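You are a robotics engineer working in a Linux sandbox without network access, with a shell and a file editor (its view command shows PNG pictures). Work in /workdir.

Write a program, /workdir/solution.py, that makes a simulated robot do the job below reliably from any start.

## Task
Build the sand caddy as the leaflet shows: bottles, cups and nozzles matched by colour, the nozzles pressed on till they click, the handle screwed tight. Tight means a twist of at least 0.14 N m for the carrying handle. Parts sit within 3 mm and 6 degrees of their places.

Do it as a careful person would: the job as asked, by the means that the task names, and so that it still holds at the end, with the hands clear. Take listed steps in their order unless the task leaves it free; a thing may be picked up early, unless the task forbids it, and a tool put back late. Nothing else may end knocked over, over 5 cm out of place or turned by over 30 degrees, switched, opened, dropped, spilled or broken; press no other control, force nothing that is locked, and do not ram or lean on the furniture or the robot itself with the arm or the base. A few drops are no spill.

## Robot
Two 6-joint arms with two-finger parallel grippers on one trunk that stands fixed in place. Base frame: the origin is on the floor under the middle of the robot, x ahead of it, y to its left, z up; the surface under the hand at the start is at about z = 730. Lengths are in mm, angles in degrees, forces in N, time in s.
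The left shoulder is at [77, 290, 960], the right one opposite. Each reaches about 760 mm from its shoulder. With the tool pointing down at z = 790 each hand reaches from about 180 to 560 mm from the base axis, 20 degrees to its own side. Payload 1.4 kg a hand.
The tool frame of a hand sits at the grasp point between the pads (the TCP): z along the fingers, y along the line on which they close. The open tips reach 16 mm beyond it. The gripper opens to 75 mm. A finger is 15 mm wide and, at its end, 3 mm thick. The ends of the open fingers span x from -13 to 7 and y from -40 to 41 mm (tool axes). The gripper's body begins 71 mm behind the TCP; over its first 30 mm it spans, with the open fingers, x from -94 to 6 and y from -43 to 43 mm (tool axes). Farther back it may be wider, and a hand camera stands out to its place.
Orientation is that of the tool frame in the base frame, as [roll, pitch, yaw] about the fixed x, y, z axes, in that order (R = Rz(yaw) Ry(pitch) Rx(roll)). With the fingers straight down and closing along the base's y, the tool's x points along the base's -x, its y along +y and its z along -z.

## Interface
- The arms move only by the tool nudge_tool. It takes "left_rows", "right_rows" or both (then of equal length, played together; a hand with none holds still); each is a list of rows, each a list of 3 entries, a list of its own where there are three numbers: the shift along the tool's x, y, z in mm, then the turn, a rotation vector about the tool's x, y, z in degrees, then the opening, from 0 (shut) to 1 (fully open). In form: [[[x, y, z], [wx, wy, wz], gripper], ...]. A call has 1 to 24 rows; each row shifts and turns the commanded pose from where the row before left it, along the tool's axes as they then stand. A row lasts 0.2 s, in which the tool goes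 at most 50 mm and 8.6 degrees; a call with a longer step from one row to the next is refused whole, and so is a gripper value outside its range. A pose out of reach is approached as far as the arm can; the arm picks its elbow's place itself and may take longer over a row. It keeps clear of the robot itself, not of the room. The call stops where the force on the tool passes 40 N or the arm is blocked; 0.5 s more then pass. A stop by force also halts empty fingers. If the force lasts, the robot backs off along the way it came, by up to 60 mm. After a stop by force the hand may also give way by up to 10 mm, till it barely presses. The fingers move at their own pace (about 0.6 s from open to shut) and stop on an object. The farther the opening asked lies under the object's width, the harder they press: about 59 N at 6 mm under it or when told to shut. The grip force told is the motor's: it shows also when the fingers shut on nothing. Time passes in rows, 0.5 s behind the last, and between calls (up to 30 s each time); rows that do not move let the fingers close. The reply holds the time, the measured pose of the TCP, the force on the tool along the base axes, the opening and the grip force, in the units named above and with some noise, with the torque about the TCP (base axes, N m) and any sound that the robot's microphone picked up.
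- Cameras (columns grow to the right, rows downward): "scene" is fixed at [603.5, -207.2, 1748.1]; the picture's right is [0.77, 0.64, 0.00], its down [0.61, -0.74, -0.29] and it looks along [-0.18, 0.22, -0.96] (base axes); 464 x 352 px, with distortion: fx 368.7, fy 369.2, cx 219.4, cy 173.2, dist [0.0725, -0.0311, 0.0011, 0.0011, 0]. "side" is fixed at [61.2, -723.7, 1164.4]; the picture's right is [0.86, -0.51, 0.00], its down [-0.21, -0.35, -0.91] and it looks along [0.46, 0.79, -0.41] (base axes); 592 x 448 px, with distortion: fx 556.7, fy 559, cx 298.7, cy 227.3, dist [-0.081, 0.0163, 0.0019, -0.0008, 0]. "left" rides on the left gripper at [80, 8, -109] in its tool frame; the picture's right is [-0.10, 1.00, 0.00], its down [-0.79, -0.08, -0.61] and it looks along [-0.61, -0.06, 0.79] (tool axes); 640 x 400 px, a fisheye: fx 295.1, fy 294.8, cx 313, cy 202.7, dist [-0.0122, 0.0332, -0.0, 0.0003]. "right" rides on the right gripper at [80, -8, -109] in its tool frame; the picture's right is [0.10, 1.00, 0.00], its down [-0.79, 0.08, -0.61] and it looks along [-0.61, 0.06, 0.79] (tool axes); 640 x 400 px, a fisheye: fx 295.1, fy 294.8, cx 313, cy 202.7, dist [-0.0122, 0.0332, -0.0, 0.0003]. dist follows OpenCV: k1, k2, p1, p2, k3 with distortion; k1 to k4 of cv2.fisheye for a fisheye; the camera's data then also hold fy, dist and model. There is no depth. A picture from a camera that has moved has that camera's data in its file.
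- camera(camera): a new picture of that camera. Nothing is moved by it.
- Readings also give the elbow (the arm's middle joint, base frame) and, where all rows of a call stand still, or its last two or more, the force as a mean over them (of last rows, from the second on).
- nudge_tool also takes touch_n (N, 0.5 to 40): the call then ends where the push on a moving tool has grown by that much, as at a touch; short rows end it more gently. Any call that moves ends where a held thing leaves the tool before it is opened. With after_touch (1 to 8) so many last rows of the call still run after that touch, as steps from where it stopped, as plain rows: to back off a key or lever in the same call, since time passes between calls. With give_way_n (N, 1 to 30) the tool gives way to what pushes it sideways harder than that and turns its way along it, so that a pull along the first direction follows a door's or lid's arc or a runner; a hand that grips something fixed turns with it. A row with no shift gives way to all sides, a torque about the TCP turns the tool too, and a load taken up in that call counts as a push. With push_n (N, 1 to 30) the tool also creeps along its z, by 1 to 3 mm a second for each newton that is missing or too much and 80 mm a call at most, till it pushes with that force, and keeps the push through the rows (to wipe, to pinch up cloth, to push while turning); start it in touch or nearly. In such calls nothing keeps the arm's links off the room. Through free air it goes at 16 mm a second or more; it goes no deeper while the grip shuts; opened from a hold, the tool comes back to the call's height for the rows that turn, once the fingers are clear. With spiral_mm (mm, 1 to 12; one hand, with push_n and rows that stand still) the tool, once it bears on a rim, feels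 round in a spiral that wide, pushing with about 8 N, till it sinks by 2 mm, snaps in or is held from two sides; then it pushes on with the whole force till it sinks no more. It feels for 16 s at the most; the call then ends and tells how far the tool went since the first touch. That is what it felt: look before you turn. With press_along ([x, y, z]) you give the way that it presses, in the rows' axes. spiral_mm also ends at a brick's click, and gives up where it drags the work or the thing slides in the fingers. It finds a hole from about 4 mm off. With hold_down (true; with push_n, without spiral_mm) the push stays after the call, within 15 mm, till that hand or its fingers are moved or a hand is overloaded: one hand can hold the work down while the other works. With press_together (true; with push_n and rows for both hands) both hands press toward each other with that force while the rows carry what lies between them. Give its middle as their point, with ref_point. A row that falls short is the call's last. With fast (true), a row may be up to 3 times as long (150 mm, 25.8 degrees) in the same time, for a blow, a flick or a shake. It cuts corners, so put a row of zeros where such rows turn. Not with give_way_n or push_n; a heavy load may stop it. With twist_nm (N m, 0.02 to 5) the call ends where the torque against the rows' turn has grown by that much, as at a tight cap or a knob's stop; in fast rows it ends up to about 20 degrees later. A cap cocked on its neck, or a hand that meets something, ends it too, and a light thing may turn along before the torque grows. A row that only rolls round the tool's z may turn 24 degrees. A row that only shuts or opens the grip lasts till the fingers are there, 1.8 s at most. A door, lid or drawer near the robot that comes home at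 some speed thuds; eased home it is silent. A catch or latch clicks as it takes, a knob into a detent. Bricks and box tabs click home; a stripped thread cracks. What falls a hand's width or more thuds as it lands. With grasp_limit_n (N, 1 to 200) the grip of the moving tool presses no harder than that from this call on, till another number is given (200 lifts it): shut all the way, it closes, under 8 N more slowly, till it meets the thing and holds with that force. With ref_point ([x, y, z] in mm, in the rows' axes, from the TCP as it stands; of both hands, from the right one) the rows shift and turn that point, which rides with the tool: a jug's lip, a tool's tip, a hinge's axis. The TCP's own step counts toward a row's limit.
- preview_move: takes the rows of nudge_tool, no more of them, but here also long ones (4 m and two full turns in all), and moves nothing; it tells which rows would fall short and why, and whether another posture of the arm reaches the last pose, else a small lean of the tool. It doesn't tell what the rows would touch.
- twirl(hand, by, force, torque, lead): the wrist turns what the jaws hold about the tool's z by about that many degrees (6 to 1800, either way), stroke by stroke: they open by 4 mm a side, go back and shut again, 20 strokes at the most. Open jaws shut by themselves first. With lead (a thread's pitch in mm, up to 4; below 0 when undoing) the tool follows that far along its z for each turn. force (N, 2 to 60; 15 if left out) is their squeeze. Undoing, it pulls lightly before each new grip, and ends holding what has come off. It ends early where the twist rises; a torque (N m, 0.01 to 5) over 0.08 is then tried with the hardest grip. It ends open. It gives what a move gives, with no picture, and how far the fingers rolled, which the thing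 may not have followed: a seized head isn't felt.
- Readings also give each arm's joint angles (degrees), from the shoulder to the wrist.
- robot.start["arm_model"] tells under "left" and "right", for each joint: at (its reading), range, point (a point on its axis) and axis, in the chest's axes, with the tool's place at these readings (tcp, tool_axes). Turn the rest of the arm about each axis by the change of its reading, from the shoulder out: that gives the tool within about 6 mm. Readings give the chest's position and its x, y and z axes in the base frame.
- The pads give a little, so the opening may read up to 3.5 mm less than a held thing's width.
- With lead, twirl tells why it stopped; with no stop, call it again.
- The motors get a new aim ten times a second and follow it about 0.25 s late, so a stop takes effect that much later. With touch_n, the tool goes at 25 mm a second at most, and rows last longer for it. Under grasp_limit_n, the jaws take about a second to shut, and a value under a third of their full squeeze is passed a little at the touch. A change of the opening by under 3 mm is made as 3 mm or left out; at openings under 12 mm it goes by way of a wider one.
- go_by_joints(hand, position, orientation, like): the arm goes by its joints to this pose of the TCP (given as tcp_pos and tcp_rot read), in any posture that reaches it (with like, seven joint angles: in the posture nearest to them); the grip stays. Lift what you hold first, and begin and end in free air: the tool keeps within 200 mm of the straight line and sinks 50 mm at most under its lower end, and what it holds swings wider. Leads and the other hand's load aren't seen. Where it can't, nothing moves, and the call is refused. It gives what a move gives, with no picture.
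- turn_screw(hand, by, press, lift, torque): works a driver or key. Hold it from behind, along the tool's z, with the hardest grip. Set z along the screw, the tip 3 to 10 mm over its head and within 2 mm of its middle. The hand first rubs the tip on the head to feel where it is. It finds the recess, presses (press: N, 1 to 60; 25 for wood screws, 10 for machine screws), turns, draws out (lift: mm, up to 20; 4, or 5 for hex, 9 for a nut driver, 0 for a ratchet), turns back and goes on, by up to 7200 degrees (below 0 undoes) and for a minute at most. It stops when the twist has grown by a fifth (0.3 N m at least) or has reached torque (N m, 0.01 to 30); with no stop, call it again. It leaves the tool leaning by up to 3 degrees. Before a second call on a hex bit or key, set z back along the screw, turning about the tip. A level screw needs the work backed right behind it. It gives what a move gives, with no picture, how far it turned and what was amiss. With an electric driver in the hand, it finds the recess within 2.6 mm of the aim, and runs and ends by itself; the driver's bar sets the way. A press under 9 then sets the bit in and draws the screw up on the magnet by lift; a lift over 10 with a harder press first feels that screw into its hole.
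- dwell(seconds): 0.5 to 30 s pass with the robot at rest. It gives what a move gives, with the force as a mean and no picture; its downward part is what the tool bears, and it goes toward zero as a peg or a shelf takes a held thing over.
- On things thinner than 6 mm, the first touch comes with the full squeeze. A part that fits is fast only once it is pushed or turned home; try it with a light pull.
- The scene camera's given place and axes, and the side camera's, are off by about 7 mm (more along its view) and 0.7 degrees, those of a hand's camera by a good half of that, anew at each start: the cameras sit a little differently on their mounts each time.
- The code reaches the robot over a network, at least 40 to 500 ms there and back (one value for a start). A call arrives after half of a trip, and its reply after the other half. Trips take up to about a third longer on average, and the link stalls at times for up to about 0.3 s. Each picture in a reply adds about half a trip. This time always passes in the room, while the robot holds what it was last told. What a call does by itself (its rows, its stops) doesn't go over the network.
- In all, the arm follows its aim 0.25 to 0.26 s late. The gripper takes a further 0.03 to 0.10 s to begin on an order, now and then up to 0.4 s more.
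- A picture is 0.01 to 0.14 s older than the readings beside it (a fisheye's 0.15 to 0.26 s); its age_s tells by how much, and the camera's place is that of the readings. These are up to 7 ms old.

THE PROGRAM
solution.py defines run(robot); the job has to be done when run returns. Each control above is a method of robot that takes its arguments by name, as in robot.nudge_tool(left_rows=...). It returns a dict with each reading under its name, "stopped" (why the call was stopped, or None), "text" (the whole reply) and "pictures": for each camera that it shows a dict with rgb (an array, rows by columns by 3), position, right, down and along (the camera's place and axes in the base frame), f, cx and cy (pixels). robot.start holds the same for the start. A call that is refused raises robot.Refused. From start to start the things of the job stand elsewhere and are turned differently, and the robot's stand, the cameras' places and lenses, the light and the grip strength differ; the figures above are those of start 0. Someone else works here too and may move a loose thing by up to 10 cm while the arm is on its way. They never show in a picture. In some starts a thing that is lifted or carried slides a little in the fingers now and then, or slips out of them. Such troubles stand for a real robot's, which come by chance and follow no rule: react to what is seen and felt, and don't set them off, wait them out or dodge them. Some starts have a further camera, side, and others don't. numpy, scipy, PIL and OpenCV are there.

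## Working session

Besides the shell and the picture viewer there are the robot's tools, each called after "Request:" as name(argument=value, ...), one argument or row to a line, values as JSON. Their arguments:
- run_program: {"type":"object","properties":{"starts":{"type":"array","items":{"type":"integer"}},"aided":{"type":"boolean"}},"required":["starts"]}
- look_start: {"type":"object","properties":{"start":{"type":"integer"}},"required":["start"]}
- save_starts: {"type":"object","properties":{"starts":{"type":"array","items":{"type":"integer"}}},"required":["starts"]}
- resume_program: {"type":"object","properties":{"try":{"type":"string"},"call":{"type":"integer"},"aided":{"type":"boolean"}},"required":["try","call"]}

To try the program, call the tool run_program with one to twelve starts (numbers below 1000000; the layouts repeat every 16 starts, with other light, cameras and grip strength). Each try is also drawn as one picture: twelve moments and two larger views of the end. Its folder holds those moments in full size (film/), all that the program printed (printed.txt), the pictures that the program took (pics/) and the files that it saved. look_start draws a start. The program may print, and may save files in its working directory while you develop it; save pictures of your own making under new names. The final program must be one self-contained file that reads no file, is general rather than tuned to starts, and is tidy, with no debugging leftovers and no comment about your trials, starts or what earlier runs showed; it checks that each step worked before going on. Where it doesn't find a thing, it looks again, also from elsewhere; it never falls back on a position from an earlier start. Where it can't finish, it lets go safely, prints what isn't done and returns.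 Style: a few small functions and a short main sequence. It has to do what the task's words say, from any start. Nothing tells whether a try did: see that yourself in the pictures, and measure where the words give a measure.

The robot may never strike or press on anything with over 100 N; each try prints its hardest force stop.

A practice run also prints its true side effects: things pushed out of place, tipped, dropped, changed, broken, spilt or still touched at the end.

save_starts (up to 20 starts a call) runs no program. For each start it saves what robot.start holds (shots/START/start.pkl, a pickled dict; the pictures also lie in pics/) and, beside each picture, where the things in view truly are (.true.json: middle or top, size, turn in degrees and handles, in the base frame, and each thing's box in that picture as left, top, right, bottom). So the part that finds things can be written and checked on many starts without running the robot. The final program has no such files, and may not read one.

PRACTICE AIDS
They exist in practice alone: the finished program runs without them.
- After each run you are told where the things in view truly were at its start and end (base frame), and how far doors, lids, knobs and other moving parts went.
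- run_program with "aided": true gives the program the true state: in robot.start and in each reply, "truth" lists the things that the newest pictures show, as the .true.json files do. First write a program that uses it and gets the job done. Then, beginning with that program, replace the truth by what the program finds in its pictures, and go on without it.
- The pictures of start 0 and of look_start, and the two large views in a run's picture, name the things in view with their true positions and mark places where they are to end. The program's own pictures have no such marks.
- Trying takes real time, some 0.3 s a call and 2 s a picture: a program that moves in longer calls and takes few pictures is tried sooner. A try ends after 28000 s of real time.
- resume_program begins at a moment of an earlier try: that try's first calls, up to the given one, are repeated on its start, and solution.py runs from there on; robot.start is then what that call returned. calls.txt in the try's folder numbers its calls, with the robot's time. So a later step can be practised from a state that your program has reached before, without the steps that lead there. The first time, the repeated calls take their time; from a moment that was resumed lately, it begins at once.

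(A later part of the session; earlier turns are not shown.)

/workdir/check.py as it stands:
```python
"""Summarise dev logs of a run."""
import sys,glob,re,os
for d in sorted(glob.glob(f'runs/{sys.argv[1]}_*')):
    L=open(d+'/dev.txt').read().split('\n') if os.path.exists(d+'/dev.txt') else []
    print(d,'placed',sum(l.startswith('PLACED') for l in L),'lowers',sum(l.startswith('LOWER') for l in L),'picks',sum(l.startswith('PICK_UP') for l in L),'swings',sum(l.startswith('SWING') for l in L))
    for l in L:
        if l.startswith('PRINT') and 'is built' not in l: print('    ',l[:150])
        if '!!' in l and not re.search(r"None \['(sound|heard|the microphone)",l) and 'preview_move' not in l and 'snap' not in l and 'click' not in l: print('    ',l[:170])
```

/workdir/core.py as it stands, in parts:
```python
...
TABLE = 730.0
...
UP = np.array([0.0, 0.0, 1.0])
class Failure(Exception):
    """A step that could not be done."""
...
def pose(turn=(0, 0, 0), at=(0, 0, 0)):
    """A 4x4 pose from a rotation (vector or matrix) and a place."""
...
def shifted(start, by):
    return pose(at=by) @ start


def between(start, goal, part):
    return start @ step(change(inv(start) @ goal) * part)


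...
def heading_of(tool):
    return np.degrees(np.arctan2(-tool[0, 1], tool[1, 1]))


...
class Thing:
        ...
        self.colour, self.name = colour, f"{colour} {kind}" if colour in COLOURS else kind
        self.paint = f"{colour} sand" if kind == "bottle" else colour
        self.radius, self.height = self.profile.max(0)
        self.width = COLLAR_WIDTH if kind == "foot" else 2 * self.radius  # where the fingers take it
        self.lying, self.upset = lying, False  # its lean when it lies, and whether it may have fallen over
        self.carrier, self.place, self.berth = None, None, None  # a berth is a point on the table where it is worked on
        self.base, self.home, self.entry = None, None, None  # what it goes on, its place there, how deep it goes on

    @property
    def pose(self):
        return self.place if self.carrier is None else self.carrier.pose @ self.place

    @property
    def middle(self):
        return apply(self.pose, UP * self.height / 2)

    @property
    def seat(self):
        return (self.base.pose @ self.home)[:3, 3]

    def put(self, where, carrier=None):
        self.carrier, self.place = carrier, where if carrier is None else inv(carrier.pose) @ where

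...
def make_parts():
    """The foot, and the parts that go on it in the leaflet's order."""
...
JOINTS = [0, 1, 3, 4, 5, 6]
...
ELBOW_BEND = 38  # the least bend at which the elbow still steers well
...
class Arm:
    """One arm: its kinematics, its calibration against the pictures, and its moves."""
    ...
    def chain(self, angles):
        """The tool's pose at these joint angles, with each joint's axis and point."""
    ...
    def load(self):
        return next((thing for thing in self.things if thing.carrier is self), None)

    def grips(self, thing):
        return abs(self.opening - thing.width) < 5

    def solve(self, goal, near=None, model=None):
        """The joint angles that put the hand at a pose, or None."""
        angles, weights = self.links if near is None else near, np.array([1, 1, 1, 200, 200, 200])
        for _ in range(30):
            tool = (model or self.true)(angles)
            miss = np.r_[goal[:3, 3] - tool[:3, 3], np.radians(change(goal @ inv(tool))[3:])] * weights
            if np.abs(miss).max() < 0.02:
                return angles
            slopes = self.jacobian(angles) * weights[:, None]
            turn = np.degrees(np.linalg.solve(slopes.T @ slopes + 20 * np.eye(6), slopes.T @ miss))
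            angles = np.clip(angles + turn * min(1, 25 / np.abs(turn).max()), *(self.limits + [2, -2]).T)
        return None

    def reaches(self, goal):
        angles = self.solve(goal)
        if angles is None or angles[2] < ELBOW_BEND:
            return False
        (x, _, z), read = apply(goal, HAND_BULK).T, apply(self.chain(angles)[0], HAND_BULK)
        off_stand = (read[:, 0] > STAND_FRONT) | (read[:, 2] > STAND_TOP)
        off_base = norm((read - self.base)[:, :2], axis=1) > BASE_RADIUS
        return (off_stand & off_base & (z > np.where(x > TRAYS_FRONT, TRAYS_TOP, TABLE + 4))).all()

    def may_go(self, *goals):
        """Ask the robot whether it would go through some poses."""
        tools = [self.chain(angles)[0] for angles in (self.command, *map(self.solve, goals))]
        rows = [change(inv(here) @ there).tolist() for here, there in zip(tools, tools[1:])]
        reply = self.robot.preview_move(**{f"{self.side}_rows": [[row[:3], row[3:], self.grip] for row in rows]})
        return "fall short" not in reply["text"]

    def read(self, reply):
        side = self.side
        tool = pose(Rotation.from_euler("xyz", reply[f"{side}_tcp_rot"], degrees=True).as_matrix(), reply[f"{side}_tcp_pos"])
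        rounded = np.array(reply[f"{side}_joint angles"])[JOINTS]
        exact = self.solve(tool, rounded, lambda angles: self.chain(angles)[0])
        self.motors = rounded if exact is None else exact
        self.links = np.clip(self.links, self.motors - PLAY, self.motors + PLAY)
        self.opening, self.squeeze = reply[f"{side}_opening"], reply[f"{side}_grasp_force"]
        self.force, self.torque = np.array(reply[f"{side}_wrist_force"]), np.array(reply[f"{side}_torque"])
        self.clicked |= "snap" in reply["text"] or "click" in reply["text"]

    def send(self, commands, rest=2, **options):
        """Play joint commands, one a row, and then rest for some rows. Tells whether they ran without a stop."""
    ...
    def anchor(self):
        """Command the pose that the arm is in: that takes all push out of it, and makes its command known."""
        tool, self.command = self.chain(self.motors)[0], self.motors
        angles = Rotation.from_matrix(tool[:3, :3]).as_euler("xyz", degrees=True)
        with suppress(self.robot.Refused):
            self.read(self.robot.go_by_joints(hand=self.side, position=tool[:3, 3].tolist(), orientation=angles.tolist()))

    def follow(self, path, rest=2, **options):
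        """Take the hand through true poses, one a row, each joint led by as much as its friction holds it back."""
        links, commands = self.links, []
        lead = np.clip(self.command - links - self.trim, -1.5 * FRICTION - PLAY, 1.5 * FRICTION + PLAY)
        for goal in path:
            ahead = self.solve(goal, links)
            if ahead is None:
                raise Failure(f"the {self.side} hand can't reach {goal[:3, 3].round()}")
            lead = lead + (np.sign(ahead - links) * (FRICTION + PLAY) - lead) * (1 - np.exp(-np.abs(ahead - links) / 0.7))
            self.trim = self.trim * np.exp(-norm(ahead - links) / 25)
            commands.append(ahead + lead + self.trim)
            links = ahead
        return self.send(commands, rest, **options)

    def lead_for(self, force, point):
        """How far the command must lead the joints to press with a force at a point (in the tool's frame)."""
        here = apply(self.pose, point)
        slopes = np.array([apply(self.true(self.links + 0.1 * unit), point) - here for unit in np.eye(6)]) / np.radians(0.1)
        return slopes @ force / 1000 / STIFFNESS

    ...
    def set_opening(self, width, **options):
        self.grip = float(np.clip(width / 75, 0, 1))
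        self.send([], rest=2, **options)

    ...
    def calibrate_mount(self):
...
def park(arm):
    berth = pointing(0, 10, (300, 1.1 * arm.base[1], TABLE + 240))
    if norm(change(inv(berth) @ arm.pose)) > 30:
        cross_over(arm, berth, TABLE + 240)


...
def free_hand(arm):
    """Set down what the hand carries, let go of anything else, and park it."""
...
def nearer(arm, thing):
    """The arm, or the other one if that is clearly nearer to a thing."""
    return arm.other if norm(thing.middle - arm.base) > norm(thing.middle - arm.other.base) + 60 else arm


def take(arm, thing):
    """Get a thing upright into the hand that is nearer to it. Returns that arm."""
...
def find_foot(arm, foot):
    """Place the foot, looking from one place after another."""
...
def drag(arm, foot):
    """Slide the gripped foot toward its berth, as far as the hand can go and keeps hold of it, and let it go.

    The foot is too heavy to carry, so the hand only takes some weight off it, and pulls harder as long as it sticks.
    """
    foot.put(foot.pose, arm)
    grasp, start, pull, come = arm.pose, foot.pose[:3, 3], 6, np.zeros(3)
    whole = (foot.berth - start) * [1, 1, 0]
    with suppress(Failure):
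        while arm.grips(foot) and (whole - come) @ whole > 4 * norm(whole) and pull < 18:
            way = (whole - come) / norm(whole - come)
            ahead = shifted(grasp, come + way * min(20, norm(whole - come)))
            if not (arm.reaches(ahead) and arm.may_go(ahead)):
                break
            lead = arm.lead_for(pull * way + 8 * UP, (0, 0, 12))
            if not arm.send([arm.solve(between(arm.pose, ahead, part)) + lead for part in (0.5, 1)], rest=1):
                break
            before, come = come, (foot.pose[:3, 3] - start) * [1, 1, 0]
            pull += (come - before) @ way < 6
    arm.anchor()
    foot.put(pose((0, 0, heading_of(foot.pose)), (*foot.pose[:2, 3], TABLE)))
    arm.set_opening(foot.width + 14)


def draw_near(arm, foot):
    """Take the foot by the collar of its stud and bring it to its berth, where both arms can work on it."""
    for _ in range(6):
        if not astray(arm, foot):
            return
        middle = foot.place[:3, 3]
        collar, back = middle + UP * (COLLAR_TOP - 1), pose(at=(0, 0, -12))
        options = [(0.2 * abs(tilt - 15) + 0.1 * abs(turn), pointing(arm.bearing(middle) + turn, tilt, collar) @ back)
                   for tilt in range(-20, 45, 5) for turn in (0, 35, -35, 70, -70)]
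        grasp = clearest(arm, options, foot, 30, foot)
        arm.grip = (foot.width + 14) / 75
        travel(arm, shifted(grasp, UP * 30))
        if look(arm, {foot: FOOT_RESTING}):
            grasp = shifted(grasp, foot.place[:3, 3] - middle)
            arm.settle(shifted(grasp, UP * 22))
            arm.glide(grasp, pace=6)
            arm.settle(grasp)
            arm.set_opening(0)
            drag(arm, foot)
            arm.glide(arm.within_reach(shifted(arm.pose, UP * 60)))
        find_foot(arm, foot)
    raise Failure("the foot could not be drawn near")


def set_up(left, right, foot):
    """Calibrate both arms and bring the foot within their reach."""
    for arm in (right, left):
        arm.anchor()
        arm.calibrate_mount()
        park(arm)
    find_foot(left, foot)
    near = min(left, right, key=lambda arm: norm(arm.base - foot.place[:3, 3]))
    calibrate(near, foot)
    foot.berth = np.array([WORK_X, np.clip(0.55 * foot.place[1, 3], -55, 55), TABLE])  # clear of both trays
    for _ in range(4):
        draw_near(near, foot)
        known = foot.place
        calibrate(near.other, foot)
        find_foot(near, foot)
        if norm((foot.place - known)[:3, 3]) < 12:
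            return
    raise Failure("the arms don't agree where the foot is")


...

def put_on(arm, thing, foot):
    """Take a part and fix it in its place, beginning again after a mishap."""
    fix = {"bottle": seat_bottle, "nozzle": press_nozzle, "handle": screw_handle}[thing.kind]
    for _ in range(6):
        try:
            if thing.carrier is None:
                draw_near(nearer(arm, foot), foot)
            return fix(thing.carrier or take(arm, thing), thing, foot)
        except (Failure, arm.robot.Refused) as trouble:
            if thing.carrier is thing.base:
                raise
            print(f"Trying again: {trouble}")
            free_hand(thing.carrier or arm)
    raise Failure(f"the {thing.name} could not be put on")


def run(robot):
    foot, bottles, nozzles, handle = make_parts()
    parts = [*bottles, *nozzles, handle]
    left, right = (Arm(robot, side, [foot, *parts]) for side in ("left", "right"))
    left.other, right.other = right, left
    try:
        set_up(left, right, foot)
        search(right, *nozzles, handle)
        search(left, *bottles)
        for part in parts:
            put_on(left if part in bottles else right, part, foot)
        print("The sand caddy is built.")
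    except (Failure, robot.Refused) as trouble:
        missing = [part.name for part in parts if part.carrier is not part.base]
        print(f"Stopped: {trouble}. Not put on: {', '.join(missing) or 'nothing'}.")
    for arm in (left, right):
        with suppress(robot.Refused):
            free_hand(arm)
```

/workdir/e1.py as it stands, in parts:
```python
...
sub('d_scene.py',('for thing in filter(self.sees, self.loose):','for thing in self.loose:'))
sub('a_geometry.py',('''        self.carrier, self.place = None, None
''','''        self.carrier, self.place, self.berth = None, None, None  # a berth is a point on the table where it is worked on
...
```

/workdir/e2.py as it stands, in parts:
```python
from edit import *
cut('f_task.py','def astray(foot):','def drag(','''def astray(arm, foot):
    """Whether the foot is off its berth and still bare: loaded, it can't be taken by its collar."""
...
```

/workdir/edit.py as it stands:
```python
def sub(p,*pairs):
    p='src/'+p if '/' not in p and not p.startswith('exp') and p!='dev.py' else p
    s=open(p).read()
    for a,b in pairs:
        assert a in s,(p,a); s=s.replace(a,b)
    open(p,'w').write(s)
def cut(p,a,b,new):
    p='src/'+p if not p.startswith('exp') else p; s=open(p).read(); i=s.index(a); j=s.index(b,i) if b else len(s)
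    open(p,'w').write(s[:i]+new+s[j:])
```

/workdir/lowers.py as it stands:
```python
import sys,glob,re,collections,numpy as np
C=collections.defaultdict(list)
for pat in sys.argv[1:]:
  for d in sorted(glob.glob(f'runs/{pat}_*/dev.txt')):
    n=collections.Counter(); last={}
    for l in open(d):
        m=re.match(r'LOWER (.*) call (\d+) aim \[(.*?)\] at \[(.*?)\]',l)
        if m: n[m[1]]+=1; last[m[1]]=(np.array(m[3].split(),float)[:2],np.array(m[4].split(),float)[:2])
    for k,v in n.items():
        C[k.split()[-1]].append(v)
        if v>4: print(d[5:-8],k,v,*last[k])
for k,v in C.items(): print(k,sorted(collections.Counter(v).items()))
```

```bash
cd /workdir; python3 check.py 050; tail -22 runs/050_start7011/dev.txt | cut -c1-250
```

```text
runs/050_start113 placed 11 lowers 32 picks 11 swings 31
runs/050_start116 placed 11 lowers 30 picks 11 swings 31
runs/050_start7011 placed 0 lowers 0 picks 0 swings 0
     PRINT Stopped: the left hand can't reach [460. 308. 956.]. Not put on: purple bottle, blue bottle, green bottle, yellow bottle, red bottle, purple noz
runs/050_start7012 placed 11 lowers 44 picks 12 swings 31
runs/050_start7013 placed 11 lowers 33 picks 12 swings 33
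        !! 229 nudge_tool stopped in row 4 (left hand): the held thing left the tool; the commanded pose is now the measured one ['stopped in row 4 (left hand): the held thing
     PRINT Trying again: the yellow bottle has slipped
runs/050_start7014 placed 11 lowers 29 picks 12 swings 33
runs/050_start7015 placed 11 lowers 28 picks 12 swings 33
     PRINT Trying again: the blue bottle doesn't slide down
runs/050_start7016 placed 11 lowers 24 picks 11 swings 31
runs/050_start7017 placed 11 lowers 26 picks 11 swings 33
runs/050_start7018 placed 11 lowers 31 picks 12 swings 33
runs/050_start7019 placed 11 lowers 26 picks 11 swings 33
runs/050_start7020 placed 11 lowers 26 picks 11 swings 31
   glide call 91 t 122.2 to [274.41  13.3  860.  ] miss [ 0.34 -0.73 -0.97] dq [-0.05  0.13  0.03  0.    0.11  0.01] lead [ 0.47  0.67 -0.68  0.5   0.41  0.45] trim [0. 0. 0. 0. 0. 0.]
   fit 12 call 93 foot:0.98 moved [] pass [0.14 0.23 0.09] 0.1s
   glide call 94 t 127.4 to [273.36 -28.8  930.  ] miss [ 0.79 -0.    1.85] dq [-0.23  0.05 -0.5   0.44 -0.27 -0.01] lead [-0.18  0.3  -0.16  0.06 -0.26 -0.45] trim [0. 0. 0. 0. 0. 0.]
   fit 13 call 96 foot:0.97 moved [] pass [ 0.04  0.05 -0.07] 0.1s
   glide call 97 t 133.1 to [ 300.   -329.92  970.  ] miss [-0.73 -0.3   0.54] dq [-0.08 -0.35  0.19 -0.05  0.04  0.12] lead [-0.34 -0.45  0.46 -0.45 -0.47 -0.58] trim [0. 0. 0. 0. 0. 0.]
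   glide call 98 t 137.2 to [262.34  83.91 960.  ] miss [-0.79 -0.64 -2.58] dq [ 0.    0.31  0.23 -0.22 -0.31  0.14] lead [ 0.41  0.49  0.36 -0.25  0.24  0.31] trim [-0.  0.  0. -0. -0. -0.]
   fit 14 call 100 foot:0.98 moved [ 0.22  0.07 -0.05] pass [-0.02 -0.   -0.13] 0.1s
   glide call 101 t 142.9 to [300.   330.08 970.  ] miss [-1.6   0.97 -0.03] dq [ 0.03 -0.41  0.41 -0.09  0.44  0.03] lead [-0.44 -0.39  0.24 -0.21 -0.12 -0.47] trim [-0.  0.  0. -0. -0. -0.]
   glide call 102 t 146.9 to [ 461.55 -310.    955.  ] miss [-0.61  1.08 -0.11] dq [ 0.1   0.16 -0.21  0.33 -0.15 -0.12] lead [ 0.32 -0.29  0.86 -0.83  0.39  0.58] trim [0. 0. 0. 0. 0. 0.]
   best of 1 (lean 0) 15 call 104 purple nozzle:1.00 moved [ 1.49  1.42 -0.46] pass [ 0.   -0.   -0.02] 0.1s
   best of 1 (lean 0) 16 call 104 blue nozzle:1.00 moved [ 0.91  0.69 -0.34] pass [-0.   -0.   -0.01] 0.1s
   best of 1 (lean 0) 17 call 104 green nozzle:1.00 moved [ 0.81  1.33 -0.36] pass [-0.   -0.   -0.01] 0.1s
   best of 1 (lean 0) 18 call 104 yellow nozzle:0.94 moved [ 1.32  0.11 -0.62] pass [-0.   -0.   -0.02] 0.1s
   best of 1 (lean 0) 19 call 104 red nozzle:1.00 moved [ 1.89  0.9  -0.53] pass [ 0.   -0.   -0.02] 0.1s
   best of 3 (lean 0) 20 call 104 handle:0.93 moved [-18.68   0.75  -0.96] pass [-0.02 -0.   -0.04] 0.1s
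   glide call 105 t 153.0 to [ 300.   -329.92  970.  ] miss [-0.15 -1.33  1.16] dq [-0.08 -0.12 -0.16  0.16  0.32 -0.1 ] lead [-0.34 -0.68  0.81 -0.66 -0.35 -0.36] trim [0. 0. 0. 0. 0. 0.]
   glide call 106 t 156.9 to [461.55 310.   955.  ] miss [ 1.17 -3.13  1.44] dq [ 0.29  0.54 -1.27  0.75 -0.28  0.28] lead [ 0.12  0.26  0.62 -0.24  0.45  0.17] trim [-0.  0.  0. -0. -0. -0.]
   best of 2 (lean 0) 21 call 108 green bottle:0.84 moved [17.82  3.33  0.3 ] pass [ 0.02 -0.01  0.01] 0.1s
   best of 2 (lean 0) 22 call 108 yellow bottle:0.85 moved [-4.21 -4.06  0.55] pass [-0.    0.01  0.02] 0.1s
   best of 2 (lean 0) 23 call 108 red bottle:0.84 moved [17.66 -6.79  0.17] pass [0.02 0.01 0.  ] 0.1s
PRINT Stopped: the left hand can't reach [460. 308. 956.]. Not put on: purple bottle, blue bottle, green bottle, yellow bottle, red bottle, purple nozzle, blue nozzle, green nozzle, yellow nozzle, red nozzle, handle.
   glide call 109 t 162.8 to [300.   330.08 970.  ] miss [-0.51  0.54  0.7 ] dq [ 0.05  0.05 -0.2   0.32  0.35  0.26] lead [-0.47 -0.85  0.85 -0.82 -0.34 -0.72] trim [-0.  0.  0. -0. -0. -0.]
```

```bash
cd /workdir && cat > dbg.py <<'EOF'
import pickle, numpy as np, core, traceback
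from core import *
np.set_printoptions(precision=2,suppress=True,linewidth=200)
arm,pic,truth=pickle.load(open('runs/050_start7011/obs/108.pkl','rb'))
print(arm.limits.T, arm.links, arm.motors)
print(arm.pose, arm.reaches(arm.pose), arm.solve(arm.pose))
for d in range(0,30,4):
    g=shifted(arm.pose,(-d,0,0)); print(d,arm.reaches(g),arm.solve(g))
EOF
python3 dbg.py
```

```text
[[-148.  -88.    2.  -88.    2. -118.]
 [ 173.  118.  175.   88.  178.  118.]] [ 0.95 44.1  48.6  86.7  90.32  0.42] [ 1.1 44.1 48.6 86.7 90.4  0.5]
[[ -1.     0.     0.09 462.72]
 [  0.     1.    -0.01 306.87]
 [ -0.09  -0.01  -1.   956.44]
 [  0.     0.     0.     1.  ]] True [ 0.95 44.1  48.6  86.7  90.32  0.42]
0 True [ 0.95 44.1  48.6  86.7  90.32  0.42]
4 True [ 0.94 42.66 51.09 85.65 90.32  0.41]
8 True [ 0.94 41.3  53.42 84.69 90.32  0.41]
12 True [ 0.93 40.   55.62 83.79 90.32  0.4 ]
16 True [ 0.92 38.74 57.71 82.96 90.32  0.39]
20 True [ 0.91 37.53 59.71 82.18 90.32  0.38]
24 True [ 0.91 36.36 61.62 81.44 90.32  0.38]
28 True [ 0.9  35.22 63.46 80.74 90.31  0.37]
```

```bash
cd /workdir && grep -n -B14 -A12 "doesn't slide" runs/050_start7015/dev.txt | grep -v "push" | cut -c1-210; echo; grep -n -B4 -A14 "has slipped" runs/050_start7013/dev.txt | grep -v -E "push|glide" | cut -c1-210; grep LOWER runs/050_start7012/dev.txt | awk '{print $2,$3}' | uniq -c
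```

```text
139-LOWER blue bottle call 178 aim [ 0.   5.  17.4] at [-1.06  3.42 12.7 ] sunk 4.79 lean 0.6 F [-1.1  0.3 -0.6]
140-   glide call 179 t 234.6 to [ 327.67 -113.02  821.71] miss [-0.42  3.02 -1.6 ] dq [-0.22  0.11  0.18  0.35 -0.2  -0.2 ] lead [ 0.26  0.55 -1.    0.23  0.94  0.12] trim [-0.05 -0.24 -0.18  0.07  0.13 -0.1 ]
141-   glide call 180 t 235.6 to [ 327.67 -113.02  820.71] miss [-0.68  1.62  0.17] dq [-0.08  0.16 -0.33  0.72 -0.16 -0.17] lead [ 0.37  0.3  -0.65 -0.85  0.98  0.35] trim [-0.05 -0.23 -0.18  0.07  0.13 -0.1 ]
142-   glide call 181 t 236.6 to [ 327.67 -113.02  820.71] miss [-0.87  1.23  0.27] dq [ 0.04  0.18 -0.39  0.75  0.12  0.04] lead [ 0.34 -0.15  0.17 -1.55  0.79  0.34] trim [-0.05 -0.3  -0.17 -0.28  0.2  -0.01]
143-   glide call 182 t 237.7 to [ 327.67 -113.02  820.71] miss [-0.88  1.25  0.37] dq [ 0.04  0.16 -0.39  0.76  0.12  0.04] lead [ 0.25 -0.53  0.78 -1.98  0.5   0.26] trim [-0.05 -0.37  0.02 -0.63  0.19 -0.01]
144-   glide call 183 t 238.7 to [ 327.67 -113.02  820.71] miss [-0.93  1.44 -4.67] dq [ 0.04  0.2   0.73 -0.62  0.12  0.04] lead [ 0.18 -0.86  0.08 -0.94  0.24  0.18] trim [-0.06 -0.44  0.21 -0.98  0.13 -0.03]
145-   glide call 184 t 239.6 to [ 327.67 -113.02  815.71] miss [-0.96  1.49 -0.09] dq [ 0.03 -0.16  0.31  0.12  0.11  0.03] lead [ 0.11 -0.5  -0.33 -1.22  0.02  0.12] trim [-0.08 -0.53  0.21 -0.96  0.07 -0.04]
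148-LOWER blue bottle call 185 aim [-0.5  0.  17.4] at [-4.82  1.64  6.29] sunk 11.25 lean 1.0 F [-1.4  2.2 -0.9]
149-   glide call 186 t 242.6 to [ 328.07 -113.32  796.31] miss [-1.25  1.65  8.32] dq [ 0.04 -0.54 -0.97  2.11  0.11  0.04] lead [ 0.07  0.78  1.63 -3.44 -0.11  0.08] trim [-0.07 -0.47  0.19 -0.86  0.06 -0.04]
150-   glide call 187 t 245.1 to [ 328.07 -113.32  828.71] miss [-1.06  0.98 -7.01] dq [ 0.08  0.96 -0.14 -0.01  0.12  0.09] lead [-0.07 -1.98 -0.3  -0.2  -0.3  -0.08] trim [-0.06 -0.39  0.15 -0.71  0.05 -0.03]
151:PRINT Trying again: the blue bottle doesn't slide down
152-SET_DOWN blue bottle call 187 left est (array([ 324.01, -109.46,  804.94]), 1) true ([325.0, -96.0, 798.0], 95.0, 2, [759.0, 837.0])
153-   glide call 189 t 251.8 to [298.39 187.99 815.31] miss [-3.03  0.65 -3.7 ] dq [ 0.06  0.46  0.54 -0.45 -0.18 -0.31] lead [-0.36  0.34  0.11 -0.05 -0.32 -0.02] trim [-0. -0.  0. -0.  0. -0.]
154-   glide call 190 t 254.5 to [298.39 187.99 783.31] miss [-4.23  1.07  6.84] dq [ 0.01 -1.54 -0.25  2.54 -0.19 -0.12] lead [-0.37  2.34  0.88 -3.04  0.07  0.29] trim [-0. -0.  0. -0.  0. -0.]
155-   glide call 192 t 257.1 to [295.33 188.47 836.84] miss [-1.14  0.51  2.7 ] dq [-0.02 -0.65 -0.03  0.66  0.01  0.07] lead [-0.35 -0.15 -0.62 -0.16  0.05 -0.04] trim [-0. -0.  0. -0.  0. -0.]
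156-   set_down -> None call 192 est (array([290.55, 191.11, 768.5 ]), 0) true ([297.0, 205.0, 768.0], 107.0, 0, [730.0, 807.0]) tool -25 11
157-   glide call 193 t 260.6 to [300.   330.08 970.  ] miss [-0.72 -0.13  4.41] dq [ 0.02 -1.04 -0.08  0.19  0.05  0.07] lead [-0.44  0.24 -0.19  0.31 -0.39 -0.53] trim [-0. -0.  0. -0.  0. -0.]
158-PICK_UP blue bottle call 193 left est (array([290.55, 191.11, 768.5 ]), 0) true ([297.0, 205.0, 768.0], 107.0, 0, [730.0, 807.0])
159-   glide call 195 t 265.7 to [290.55 191.11 839.  ] miss [-1.46 -0.43 -4.18] dq [ 0.05  0.63  0.47 -0.76 -0.29 -0.14] lead [ 0.37  0.17  0.18  0.27 -0.2  -0.11] trim [-0. -0.  0. -0.  0. -0.]
160-   fit 46 call 197 blue bottle:0.66 moved [ 2.84 -0.24  0.08] pass [ 0.1  -0.12  0.03] 0.1s
161-   fit 47 call 197 green bottle:0.83 moved [ 0.21  1.21 -0.02] pass [-0.03 -0.06 -0.01] 0.1s
162-   fit 48 call 197 yellow bottle:0.82 moved [-0.22  1.12  0.04] pass [-0.03 -0.04  0.03] 0.1s
163-GRIP blue bottle call 197 left est (array([293.39, 190.88, 768.58]), 0) true ([297.0, 205.0, 768.0], 107.0, 0, [730.0, 807.0])

194-   grip -> True call 226 est (array([525.38, 341.89, 771.85]), 0) true ([506.0, 355.0, 773.0], -64.0, 0, [734.0, 811.0]) tool 5 12
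196-   pick_up -> True call 227 est (array([525.3 , 341.88, 793.49]), 1) true ([506.0, 355.0, 794.0], -64.0, 1, [755.0, 833.0]) tool 5 11
197-   !! 229 nudge_tool stopped in row 4 (left hand): the held thing left the tool; the commanded pose is now the measured one ['stopped in row 4 (left hand): the held thing left the tool; the commanded pose i
198:PRINT Trying again: the yellow bottle has slipped
201-   best of 27 (lean 0) 49 call 236 yellow bottle:0.84 moved [15.17 17.03 -0.08] pass [ 0.02 -0.03 -0.  ] 0.1s
202-   fit 50 call 236 red bottle:0.85 moved [ 3.29 -3.23  0.11] pass [0.14 0.2  0.06] 0.1s
203-PICK_UP yellow bottle call 236 left est (array([530.89, 338.26, 771.42]), 0) true ([506.0, 355.0, 772.0], -66.0, 0, [734.0, 811.0])
205-   fit 51 call 240 yellow bottle:0.77 moved [-4.05  3.03  0.01] pass [-0.15 -0.21  0.04] 0.1s
206-   best of 29 (lean 0) 52 call 240 yellow bottle:0.77 moved [-4.05  3.03  0.01] pass [-0.15 -0.21  0.04] 0.1s
207-   fit 53 call 240 red bottle:0.84 moved [-2.55  2.87 -0.18] pass [-0.12 -0.19 -0.1 ] 0.1s
208-GRIP yellow bottle call 240 left est (array([526.84, 341.29, 771.44]), 0) true ([506.0, 355.0, 772.0], -66.0, 0, [734.0, 811.0])
212-   grip -> True call 244 est (array([526.86, 340.97, 771.44]), 0) true ([506.0, 355.0, 773.0], -66.0, 0, [734.0, 811.0]) tool 4 12
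      2 purple bottle
      2 blue bottle
      2 green bottle
      2 yellow bottle
      2 red bottle
      2 purple nozzle
      3 blue nozzle
      3 green nozzle
      3 yellow nozzle
      7 red nozzle
     16 handle call
```

```bash
cd /workdir && grep -E "LOWER (handle|red nozzle)|fit .*(handle|red nozzle).*foot|PLACED (handle|red noz)" runs/050_start7012/dev.txt | cut -c1-200; python3 lowers.py 050 | tail -20
```

```text
   fit 86 call 432 red nozzle:0.93 red bottle:0.80 foot:0.83 moved [ 0.12 -0.02  0.74  0.73  0.62 -0.08  0.42  0.32 -0.22  0.03] pass [-0.01  0.04 -0.04] 0.2s
   fit 87 call 435 red nozzle:0.92 red bottle:0.65 foot:0.83 moved [-0.78 -0.08  0.47 -0.03 -0.26 -0.05  0.29 -0.13  0.23 -0.01] pass [ 0.01 -0.03 -0.01] 0.2s
LOWER red nozzle call 438 aim [-0.   5.   8.8] at [-0.31  4.75  7.12] sunk 0.31 lean 0.4 F [-0.1  0.4  9.1]
LOWER red nozzle call 443 aim [-0.5  0.   8.8] at [-1.58 -0.56  7.73] sunk 0.63 lean 0.1 F [ 0.1 -0.5  2.9]
LOWER red nozzle call 447 aim [-0.5  0.   8.8] at [-1.44 -0.18  7.1 ] sunk 0.84 lean 0.1 F [-1.2 -1.2  5.7]
LOWER red nozzle call 453 aim [-1.8 -0.   8.8] at [-3.68  0.03  7.43] sunk 0.74 lean 0.1 F [-0.1  0.4  4.2]
LOWER red nozzle call 458 aim [-0.5 -1.3  8.8] at [-3.94 -1.55  7.48] sunk 0.54 lean 0.2 F [0.  0.1 5.2]
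LOWER red nozzle call 465 aim [-0.5  1.3  8.8] at [-0.89  0.68  7.05] sunk 0.80 lean 0.5 F [-1.  -0.4  6.3]
LOWER red nozzle call 470 aim [ 0.8 -0.   8.8] at [-0.03 -0.33  6.34] sunk 2.28 lean 0.2 F [0.2 1.  1.2]
   fit 88 call 478 red nozzle:0.98 foot:0.78 moved [0.49 1.07 0.03 0.66 0.04] pass [ 0.06 -0.03  0.06] 0.1s
PLACED red nozzle call 478 t 700.5 ([269.0, 70.0, 827.0], -83.0, 0, [812.0, 843.0]) base ([269.0, 70.0, 782.0], 129.0, 0, [744.0, 821.0])
   fit 90 call 490 handle:0.97 foot:0.63 moved [-0.42  0.52 -0.67  0.24 -0.1   0.97 -0.17 -0.12] pass [0.03 0.1  0.01] 0.1s
   fit 91 call 493 handle:0.92 foot:0.79 moved [ 0.17  0.04 -0.2   0.02  0.06  0.07 -0.24  0.04] pass [0.01 0.02 0.06] 0.1s
LOWER handle call 499 aim [ 0.  5. 14.] at [-2.9   6.54 11.3 ] sunk 1.78 lean 0.5 F [0.3 0.2 6.1]
LOWER handle call 506 aim [-0.5  0.  14. ] at [-3.87 -1.16 12.91] sunk 0.19 lean 0.2 F [ 0.5 -1.6  6. ]
LOWER handle call 510 aim [-0.5  0.  14. ] at [-1.46  0.43 12.9 ] sunk 0.16 lean 0.1 F [0.7 1.  6.3]
LOWER handle call 517 aim [-1.8 -0.  14. ] at [-1.17  0.53 13.28] sunk 0.09 lean 0.3 F [1.5 1.6 4.2]
LOWER handle call 521 aim [-0.5 -1.3 14. ] at [-1.78 -2.06 13.24] sunk -0.09 lean 0.1 F [0.4 0.6 5.7]
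LOWER handle call 528 aim [-0.5  1.3 14. ] at [-2.41  1.23 13.19] sunk -0.16 lean 0.2 F [1.2 1.1 6.5]
LOWER handle call 535 aim [ 0.8 -0.  14. ] at [-0.73 -0.54 13.45] sunk 0.19 lean 0.2 F [ 0.1 -1.4  2.4]
   fit 92 call 540 handle:0.97 foot:0.53 moved [ 0.37 -0.18 -1.43 -0.22 -0.05 -0.48 -0.    0.08] pass [-0.03 -0.04 -0.04] 0.1s
   fit 94 call 547 handle:0.97 foot:0.52 moved [ 0.54 -0.18 -1.46 -0.21 -0.08  0.82 -0.48  0.12] pass [-0.    0.1  -0.03] 0.1s
   fit 96 call 554 handle:0.98 foot:0.57 moved [ 0.42 -0.19 -1.46 -0.19  0.02  1.79 -1.05 -0.1 ] pass [ 0.01  0.23 -0.01] 0.1s
   fit 97 call 557 handle:0.92 foot:0.80 moved [ 0.15  0.05 -0.23  0.02  0.09  0.39 -0.26  0.02] pass [0.02 0.05 0.07] 0.1s
LOWER handle call 564 aim [ 0.  5. 14.] at [-1.24  5.41 11.38] sunk 1.73 lean 0.2 F [-0.6 -0.8  5.9]
LOWER handle call 570 aim [-0.5  0.  14. ] at [-1.29 -0.76 13.24] sunk 0.10 lean 0.1 F [-0.9 -1.3  4.4]
LOWER handle call 577 aim [-0.5  0.  14. ] at [-1.95 -0.8  13.14] sunk 0.07 lean 0.2 F [0.7 1.3 5.3]
LOWER handle call 584 aim [-2.8  0.  14. ] at [-1.64 -0.08 13.26] sunk -0.23 lean 0.3 F [1.9 0.8 6.5]
LOWER handle call 590 aim [-0.5 -2.3 14. ] at [-1.2  -3.17 13.21] sunk 0.44 lean 0.1 F [0.4 0.  2.3]
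LOWER handle call 597 aim [-0.5  2.3 14. ] at [-2.49  0.92 13.3 ] sunk -0.09 lean 0.3 F [1.9 2.6 5.3]
LOWER handle call 602 aim [ 1.8 -0.  14. ] at [-0.36 -0.23 13.33] sunk -0.05 lean 0.1 F [0.8 0.9 4.8]
   fit 98 call 607 handle:0.98 foot:0.51 moved [ 0.46 -0.13 -1.41 -0.21 -0.07 -0.35  0.52  0.29] pass [ 0.01 -0.07 -0.02] 0.1s
   fit 100 call 614 handle:0.96 foot:0.57 moved [ 0.5  -0.11 -1.46 -0.17  0.02  0.93 -0.24 -0.03] pass [ 0.02  0.1  -0.01] 0.1s
   fit 101 call 617 handle:0.97 foot:0.78 moved [-0.09  0.05 -0.28  0.02  0.38 -0.1   0.11  0.07] pass [ 0.03 -0.02  0.09] 0.1s
LOWER handle call 624 aim [-0.  5. 14.] at [-1.3   6.56 11.56] sunk 1.81 lean 0.1 F [ 0.4 -0.1  4.2]
LOWER handle call 629 aim [-0.5  0.  14. ] at [-1.64 -0.08  5.4 ] sunk 8.69 lean 0.3 F [-0.9  0.3 -0.6]
   fit 102 call 706 handle:0.92 foot:0.72 moved [-0.24  0.54 -0.58 -0.68 -0.06] pass [-0.01  0.1  -0.09] 0.1s
PLACED handle call 706 t 1058.4 ([324.0, 58.0, 829.0], -40.0, 0, [750.0, 907.0]) base ([324.0, 58.0, 747.0], -102.0, 0, [730.0, 764.0])
050_start113 handle 9 [-0.5 -0. ] [-0.7   0.62]
050_start116 handle 7 [ 0.8 -0. ] [-0.76  0.46]
050_start7012 red nozzle 7 [ 0.8 -0. ] [-0.03 -0.33]
050_start7012 handle 16 [-0.5  0. ] [-1.64 -0.08]
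050_start7013 handle 10 [-0.5  0. ] [-0.5  -0.17]
050_start7015 blue bottle 5 [-0.5 -0. ] [-1.31 -0.24]
050_start7018 green bottle 7 [0.8 0. ] [-0.35 -0.58]
050_start7020 handle 5 [-0.5 -1.3] [-0.78 -0.01]
bottle [(2, 41), (3, 10), (4, 2), (5, 1), (7, 1)]
nozzle [(2, 37), (3, 15), (4, 2), (7, 1)]
handle [(2, 3), (3, 2), (4, 1), (5, 1), (7, 1), (9, 1), (10, 1), (16, 1)]
```

```bash
cd /workdir && python3 - <<'EOF'
from edit import *
sub('c_arm.py',
('''        """The joint angles that put the hand at a pose, or None."""''','''        """The joint angles that put the hand at a pose."""'''),
('''*(self.limits + [2, -2]).T)
        return None
''','''*self.limits.T)
        raise Failure(f"the {self.side} hand can't reach {goal[:3, 3].round()}")
'''),
('''        angles = self.solve(goal)
        if angles is None or angles[2] < ELBOW_BEND:
            return False
''','''        """Whether the hand can work at a pose: with travel left in its joints, and clear of its stand and the trays."""
        try:
            angles = self.solve(goal)
        except Failure:
            return False
        if angles[2] < ELBOW_BEND or np.abs(self.limits - angles[:, None]).min() < 2:
            return False
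'''),
('''        rounded = np.array(reply[f"{side}_joint angles"])[JOINTS]
        exact = self.solve(tool, rounded, lambda angles: self.chain(angles)[0])
        self.motors = rounded if exact is None else exact
''','''        self.motors = np.array(reply[f"{side}_joint angles"])[JOINTS]
        with suppress(Failure):  # the tool's pose is told more finely than the angles
            self.motors = self.solve(tool, self.motors, lambda angles: self.chain(angles)[0])
'''),
('''            if ahead is None:
                raise Failure(f"the {self.side} hand can't reach {goal[:3, 3].round()}")
''',''))
sub('a_geometry.py',
('''    def put(self, where, carrier=None):''','''    @property
    def is_on(self):
        return self.base is not None and self.carrier is self.base

    def put(self, where, carrier=None):'''))
cut('f_task.py','    foot.put(foot.pose, arm)\n','def draw_near','''    grasp, held, whole = arm.pose, inv(arm.pose) @ foot.place, (foot.berth - foot.place[:3, 3]) * [1, 1, 0]
    pull, come = 6, np.zeros(3)
    while arm.grips(foot) and (whole - come) @ whole > 4 * norm(whole) and pull < 18:
        way = (whole - come) / norm(whole - come)
        ahead = shifted(grasp, come + way * min(20, norm(whole - come)))
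        if not (arm.reaches(ahead) and arm.may_go(ahead)):
            break
        lead = arm.lead_for(pull * way + 8 * UP, (0, 0, 12))
        if not arm.send([arm.solve(between(arm.pose, ahead, part)) + lead for part in (0.5, 1)], rest=1):
            break
        before, come = come, (arm.pose @ held - foot.place)[:3, 3] * [1, 1, 0]
        pull += (come - before) @ way < 6
    arm.anchor()
    foot.put(pose((0, 0, heading_of(arm.pose @ held)), (*(arm.pose @ held)[:2, 3], TABLE)))
    arm.set_opening(foot.width + 14)


''')
sub('f_task.py',
('''def set_up(left, right, foot):
    """Calibrate both arms and bring the foot within their reach."""
    for arm in (right, left):
        arm.anchor()
        arm.calibrate_mount()
        park(arm)
    find_foot(left, foot)
    near = min(left, right, key=lambda arm: norm(arm.base - foot.place[:3, 3]))
''','''def set_up(arm, foot):
    """Calibrate both arms and bring the foot within their reach."""
    find_foot(arm, foot)
    near = min(arm, arm.other, key=lambda each: norm(each.base - foot.place[:3, 3]))
'''))
cut('f_task.py','def put_on(arm',None,'''def put_on(arm, thing, foot):
    """Take a part and fix it in its place."""
    fix = {"bottle": seat_bottle, "nozzle": press_nozzle, "handle": screw_handle}[thing.kind]
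    if thing.carrier is None:
        draw_near(nearer(arm, foot), foot)
    fix(thing.carrier or take(arm, thing), thing, foot)


def persist(action, arm, thing, *others):
    """Do something with a thing, beginning again after a mishap unless that thing is already on."""
    for tries_left in reversed(range(6)):
        try:
            return action(arm, thing, *others)
        except (Failure, arm.robot.Refused) as trouble:
            if thing.is_on or not tries_left:
                raise
            print(f"Trying again: {trouble}")
            free_hand(arm)
            free_hand(arm.other)


def run(robot):
    foot, bottles, nozzles, handle = make_parts()
    parts = [*bottles, *nozzles, handle]
    left, right = (Arm(robot, side, [foot, *parts]) for side in ("left", "right"))
    left.other, right.other = right, left
    try:
        for arm in (right, left):
            arm.anchor()
            arm.calibrate_mount()
            park(arm)
        persist(set_up, left, foot)
        persist(search, right, *nozzles, handle)
        persist(search, left, *bottles)
        for part in parts:
            persist(put_on, left if part in bottles else right, part, foot)
        print("The sand caddy is built.")
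    except (Failure, robot.Refused) as trouble:
        missing = [part.name for part in parts if not part.is_on]
        print(f"Stopped: {trouble}. Not put on: {', '.join(missing) or 'nothing'}.")
    for arm in (left, right):
        with suppress(robot.Refused):
            free_hand(arm)
''')
EOF
python3 build.py; grep -n "solve(" core.py | cut -c1-170; python3 -m pyflakes core.py 2>/dev/null | head; awk 'length>140' core.py | wc -l
```

```text
410:            move = np.linalg.solve(information, slopes.T @ (weights * offsets) + prior @ (mean - x))
513:    def solve(self, goal, near=None, model=None):
522:            turn = np.degrees(np.linalg.solve(slopes.T @ slopes + 20 * np.eye(6), slopes.T @ miss))
529:            angles = self.solve(goal)
551:            self.motors = self.solve(tool, self.motors, lambda angles: self.chain(angles)[0])
593:            ahead = self.solve(goal, links)
619:                before = self.solve(goal) - self.links
621:                miss = self.solve(goal) - self.links
886:            first, last = (arm.solve(arm.within_reach(shifted(end, UP * (height - end[2, 3])))) for end in (start, goal))
891:        first, last = arm.links, arm.solve(arm.within_reach(goal))
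1132:        if not arm.send([arm.solve(between(arm.pose, ahead, part)) + lead for part in (0.5, 1)], rest=1):
0
```

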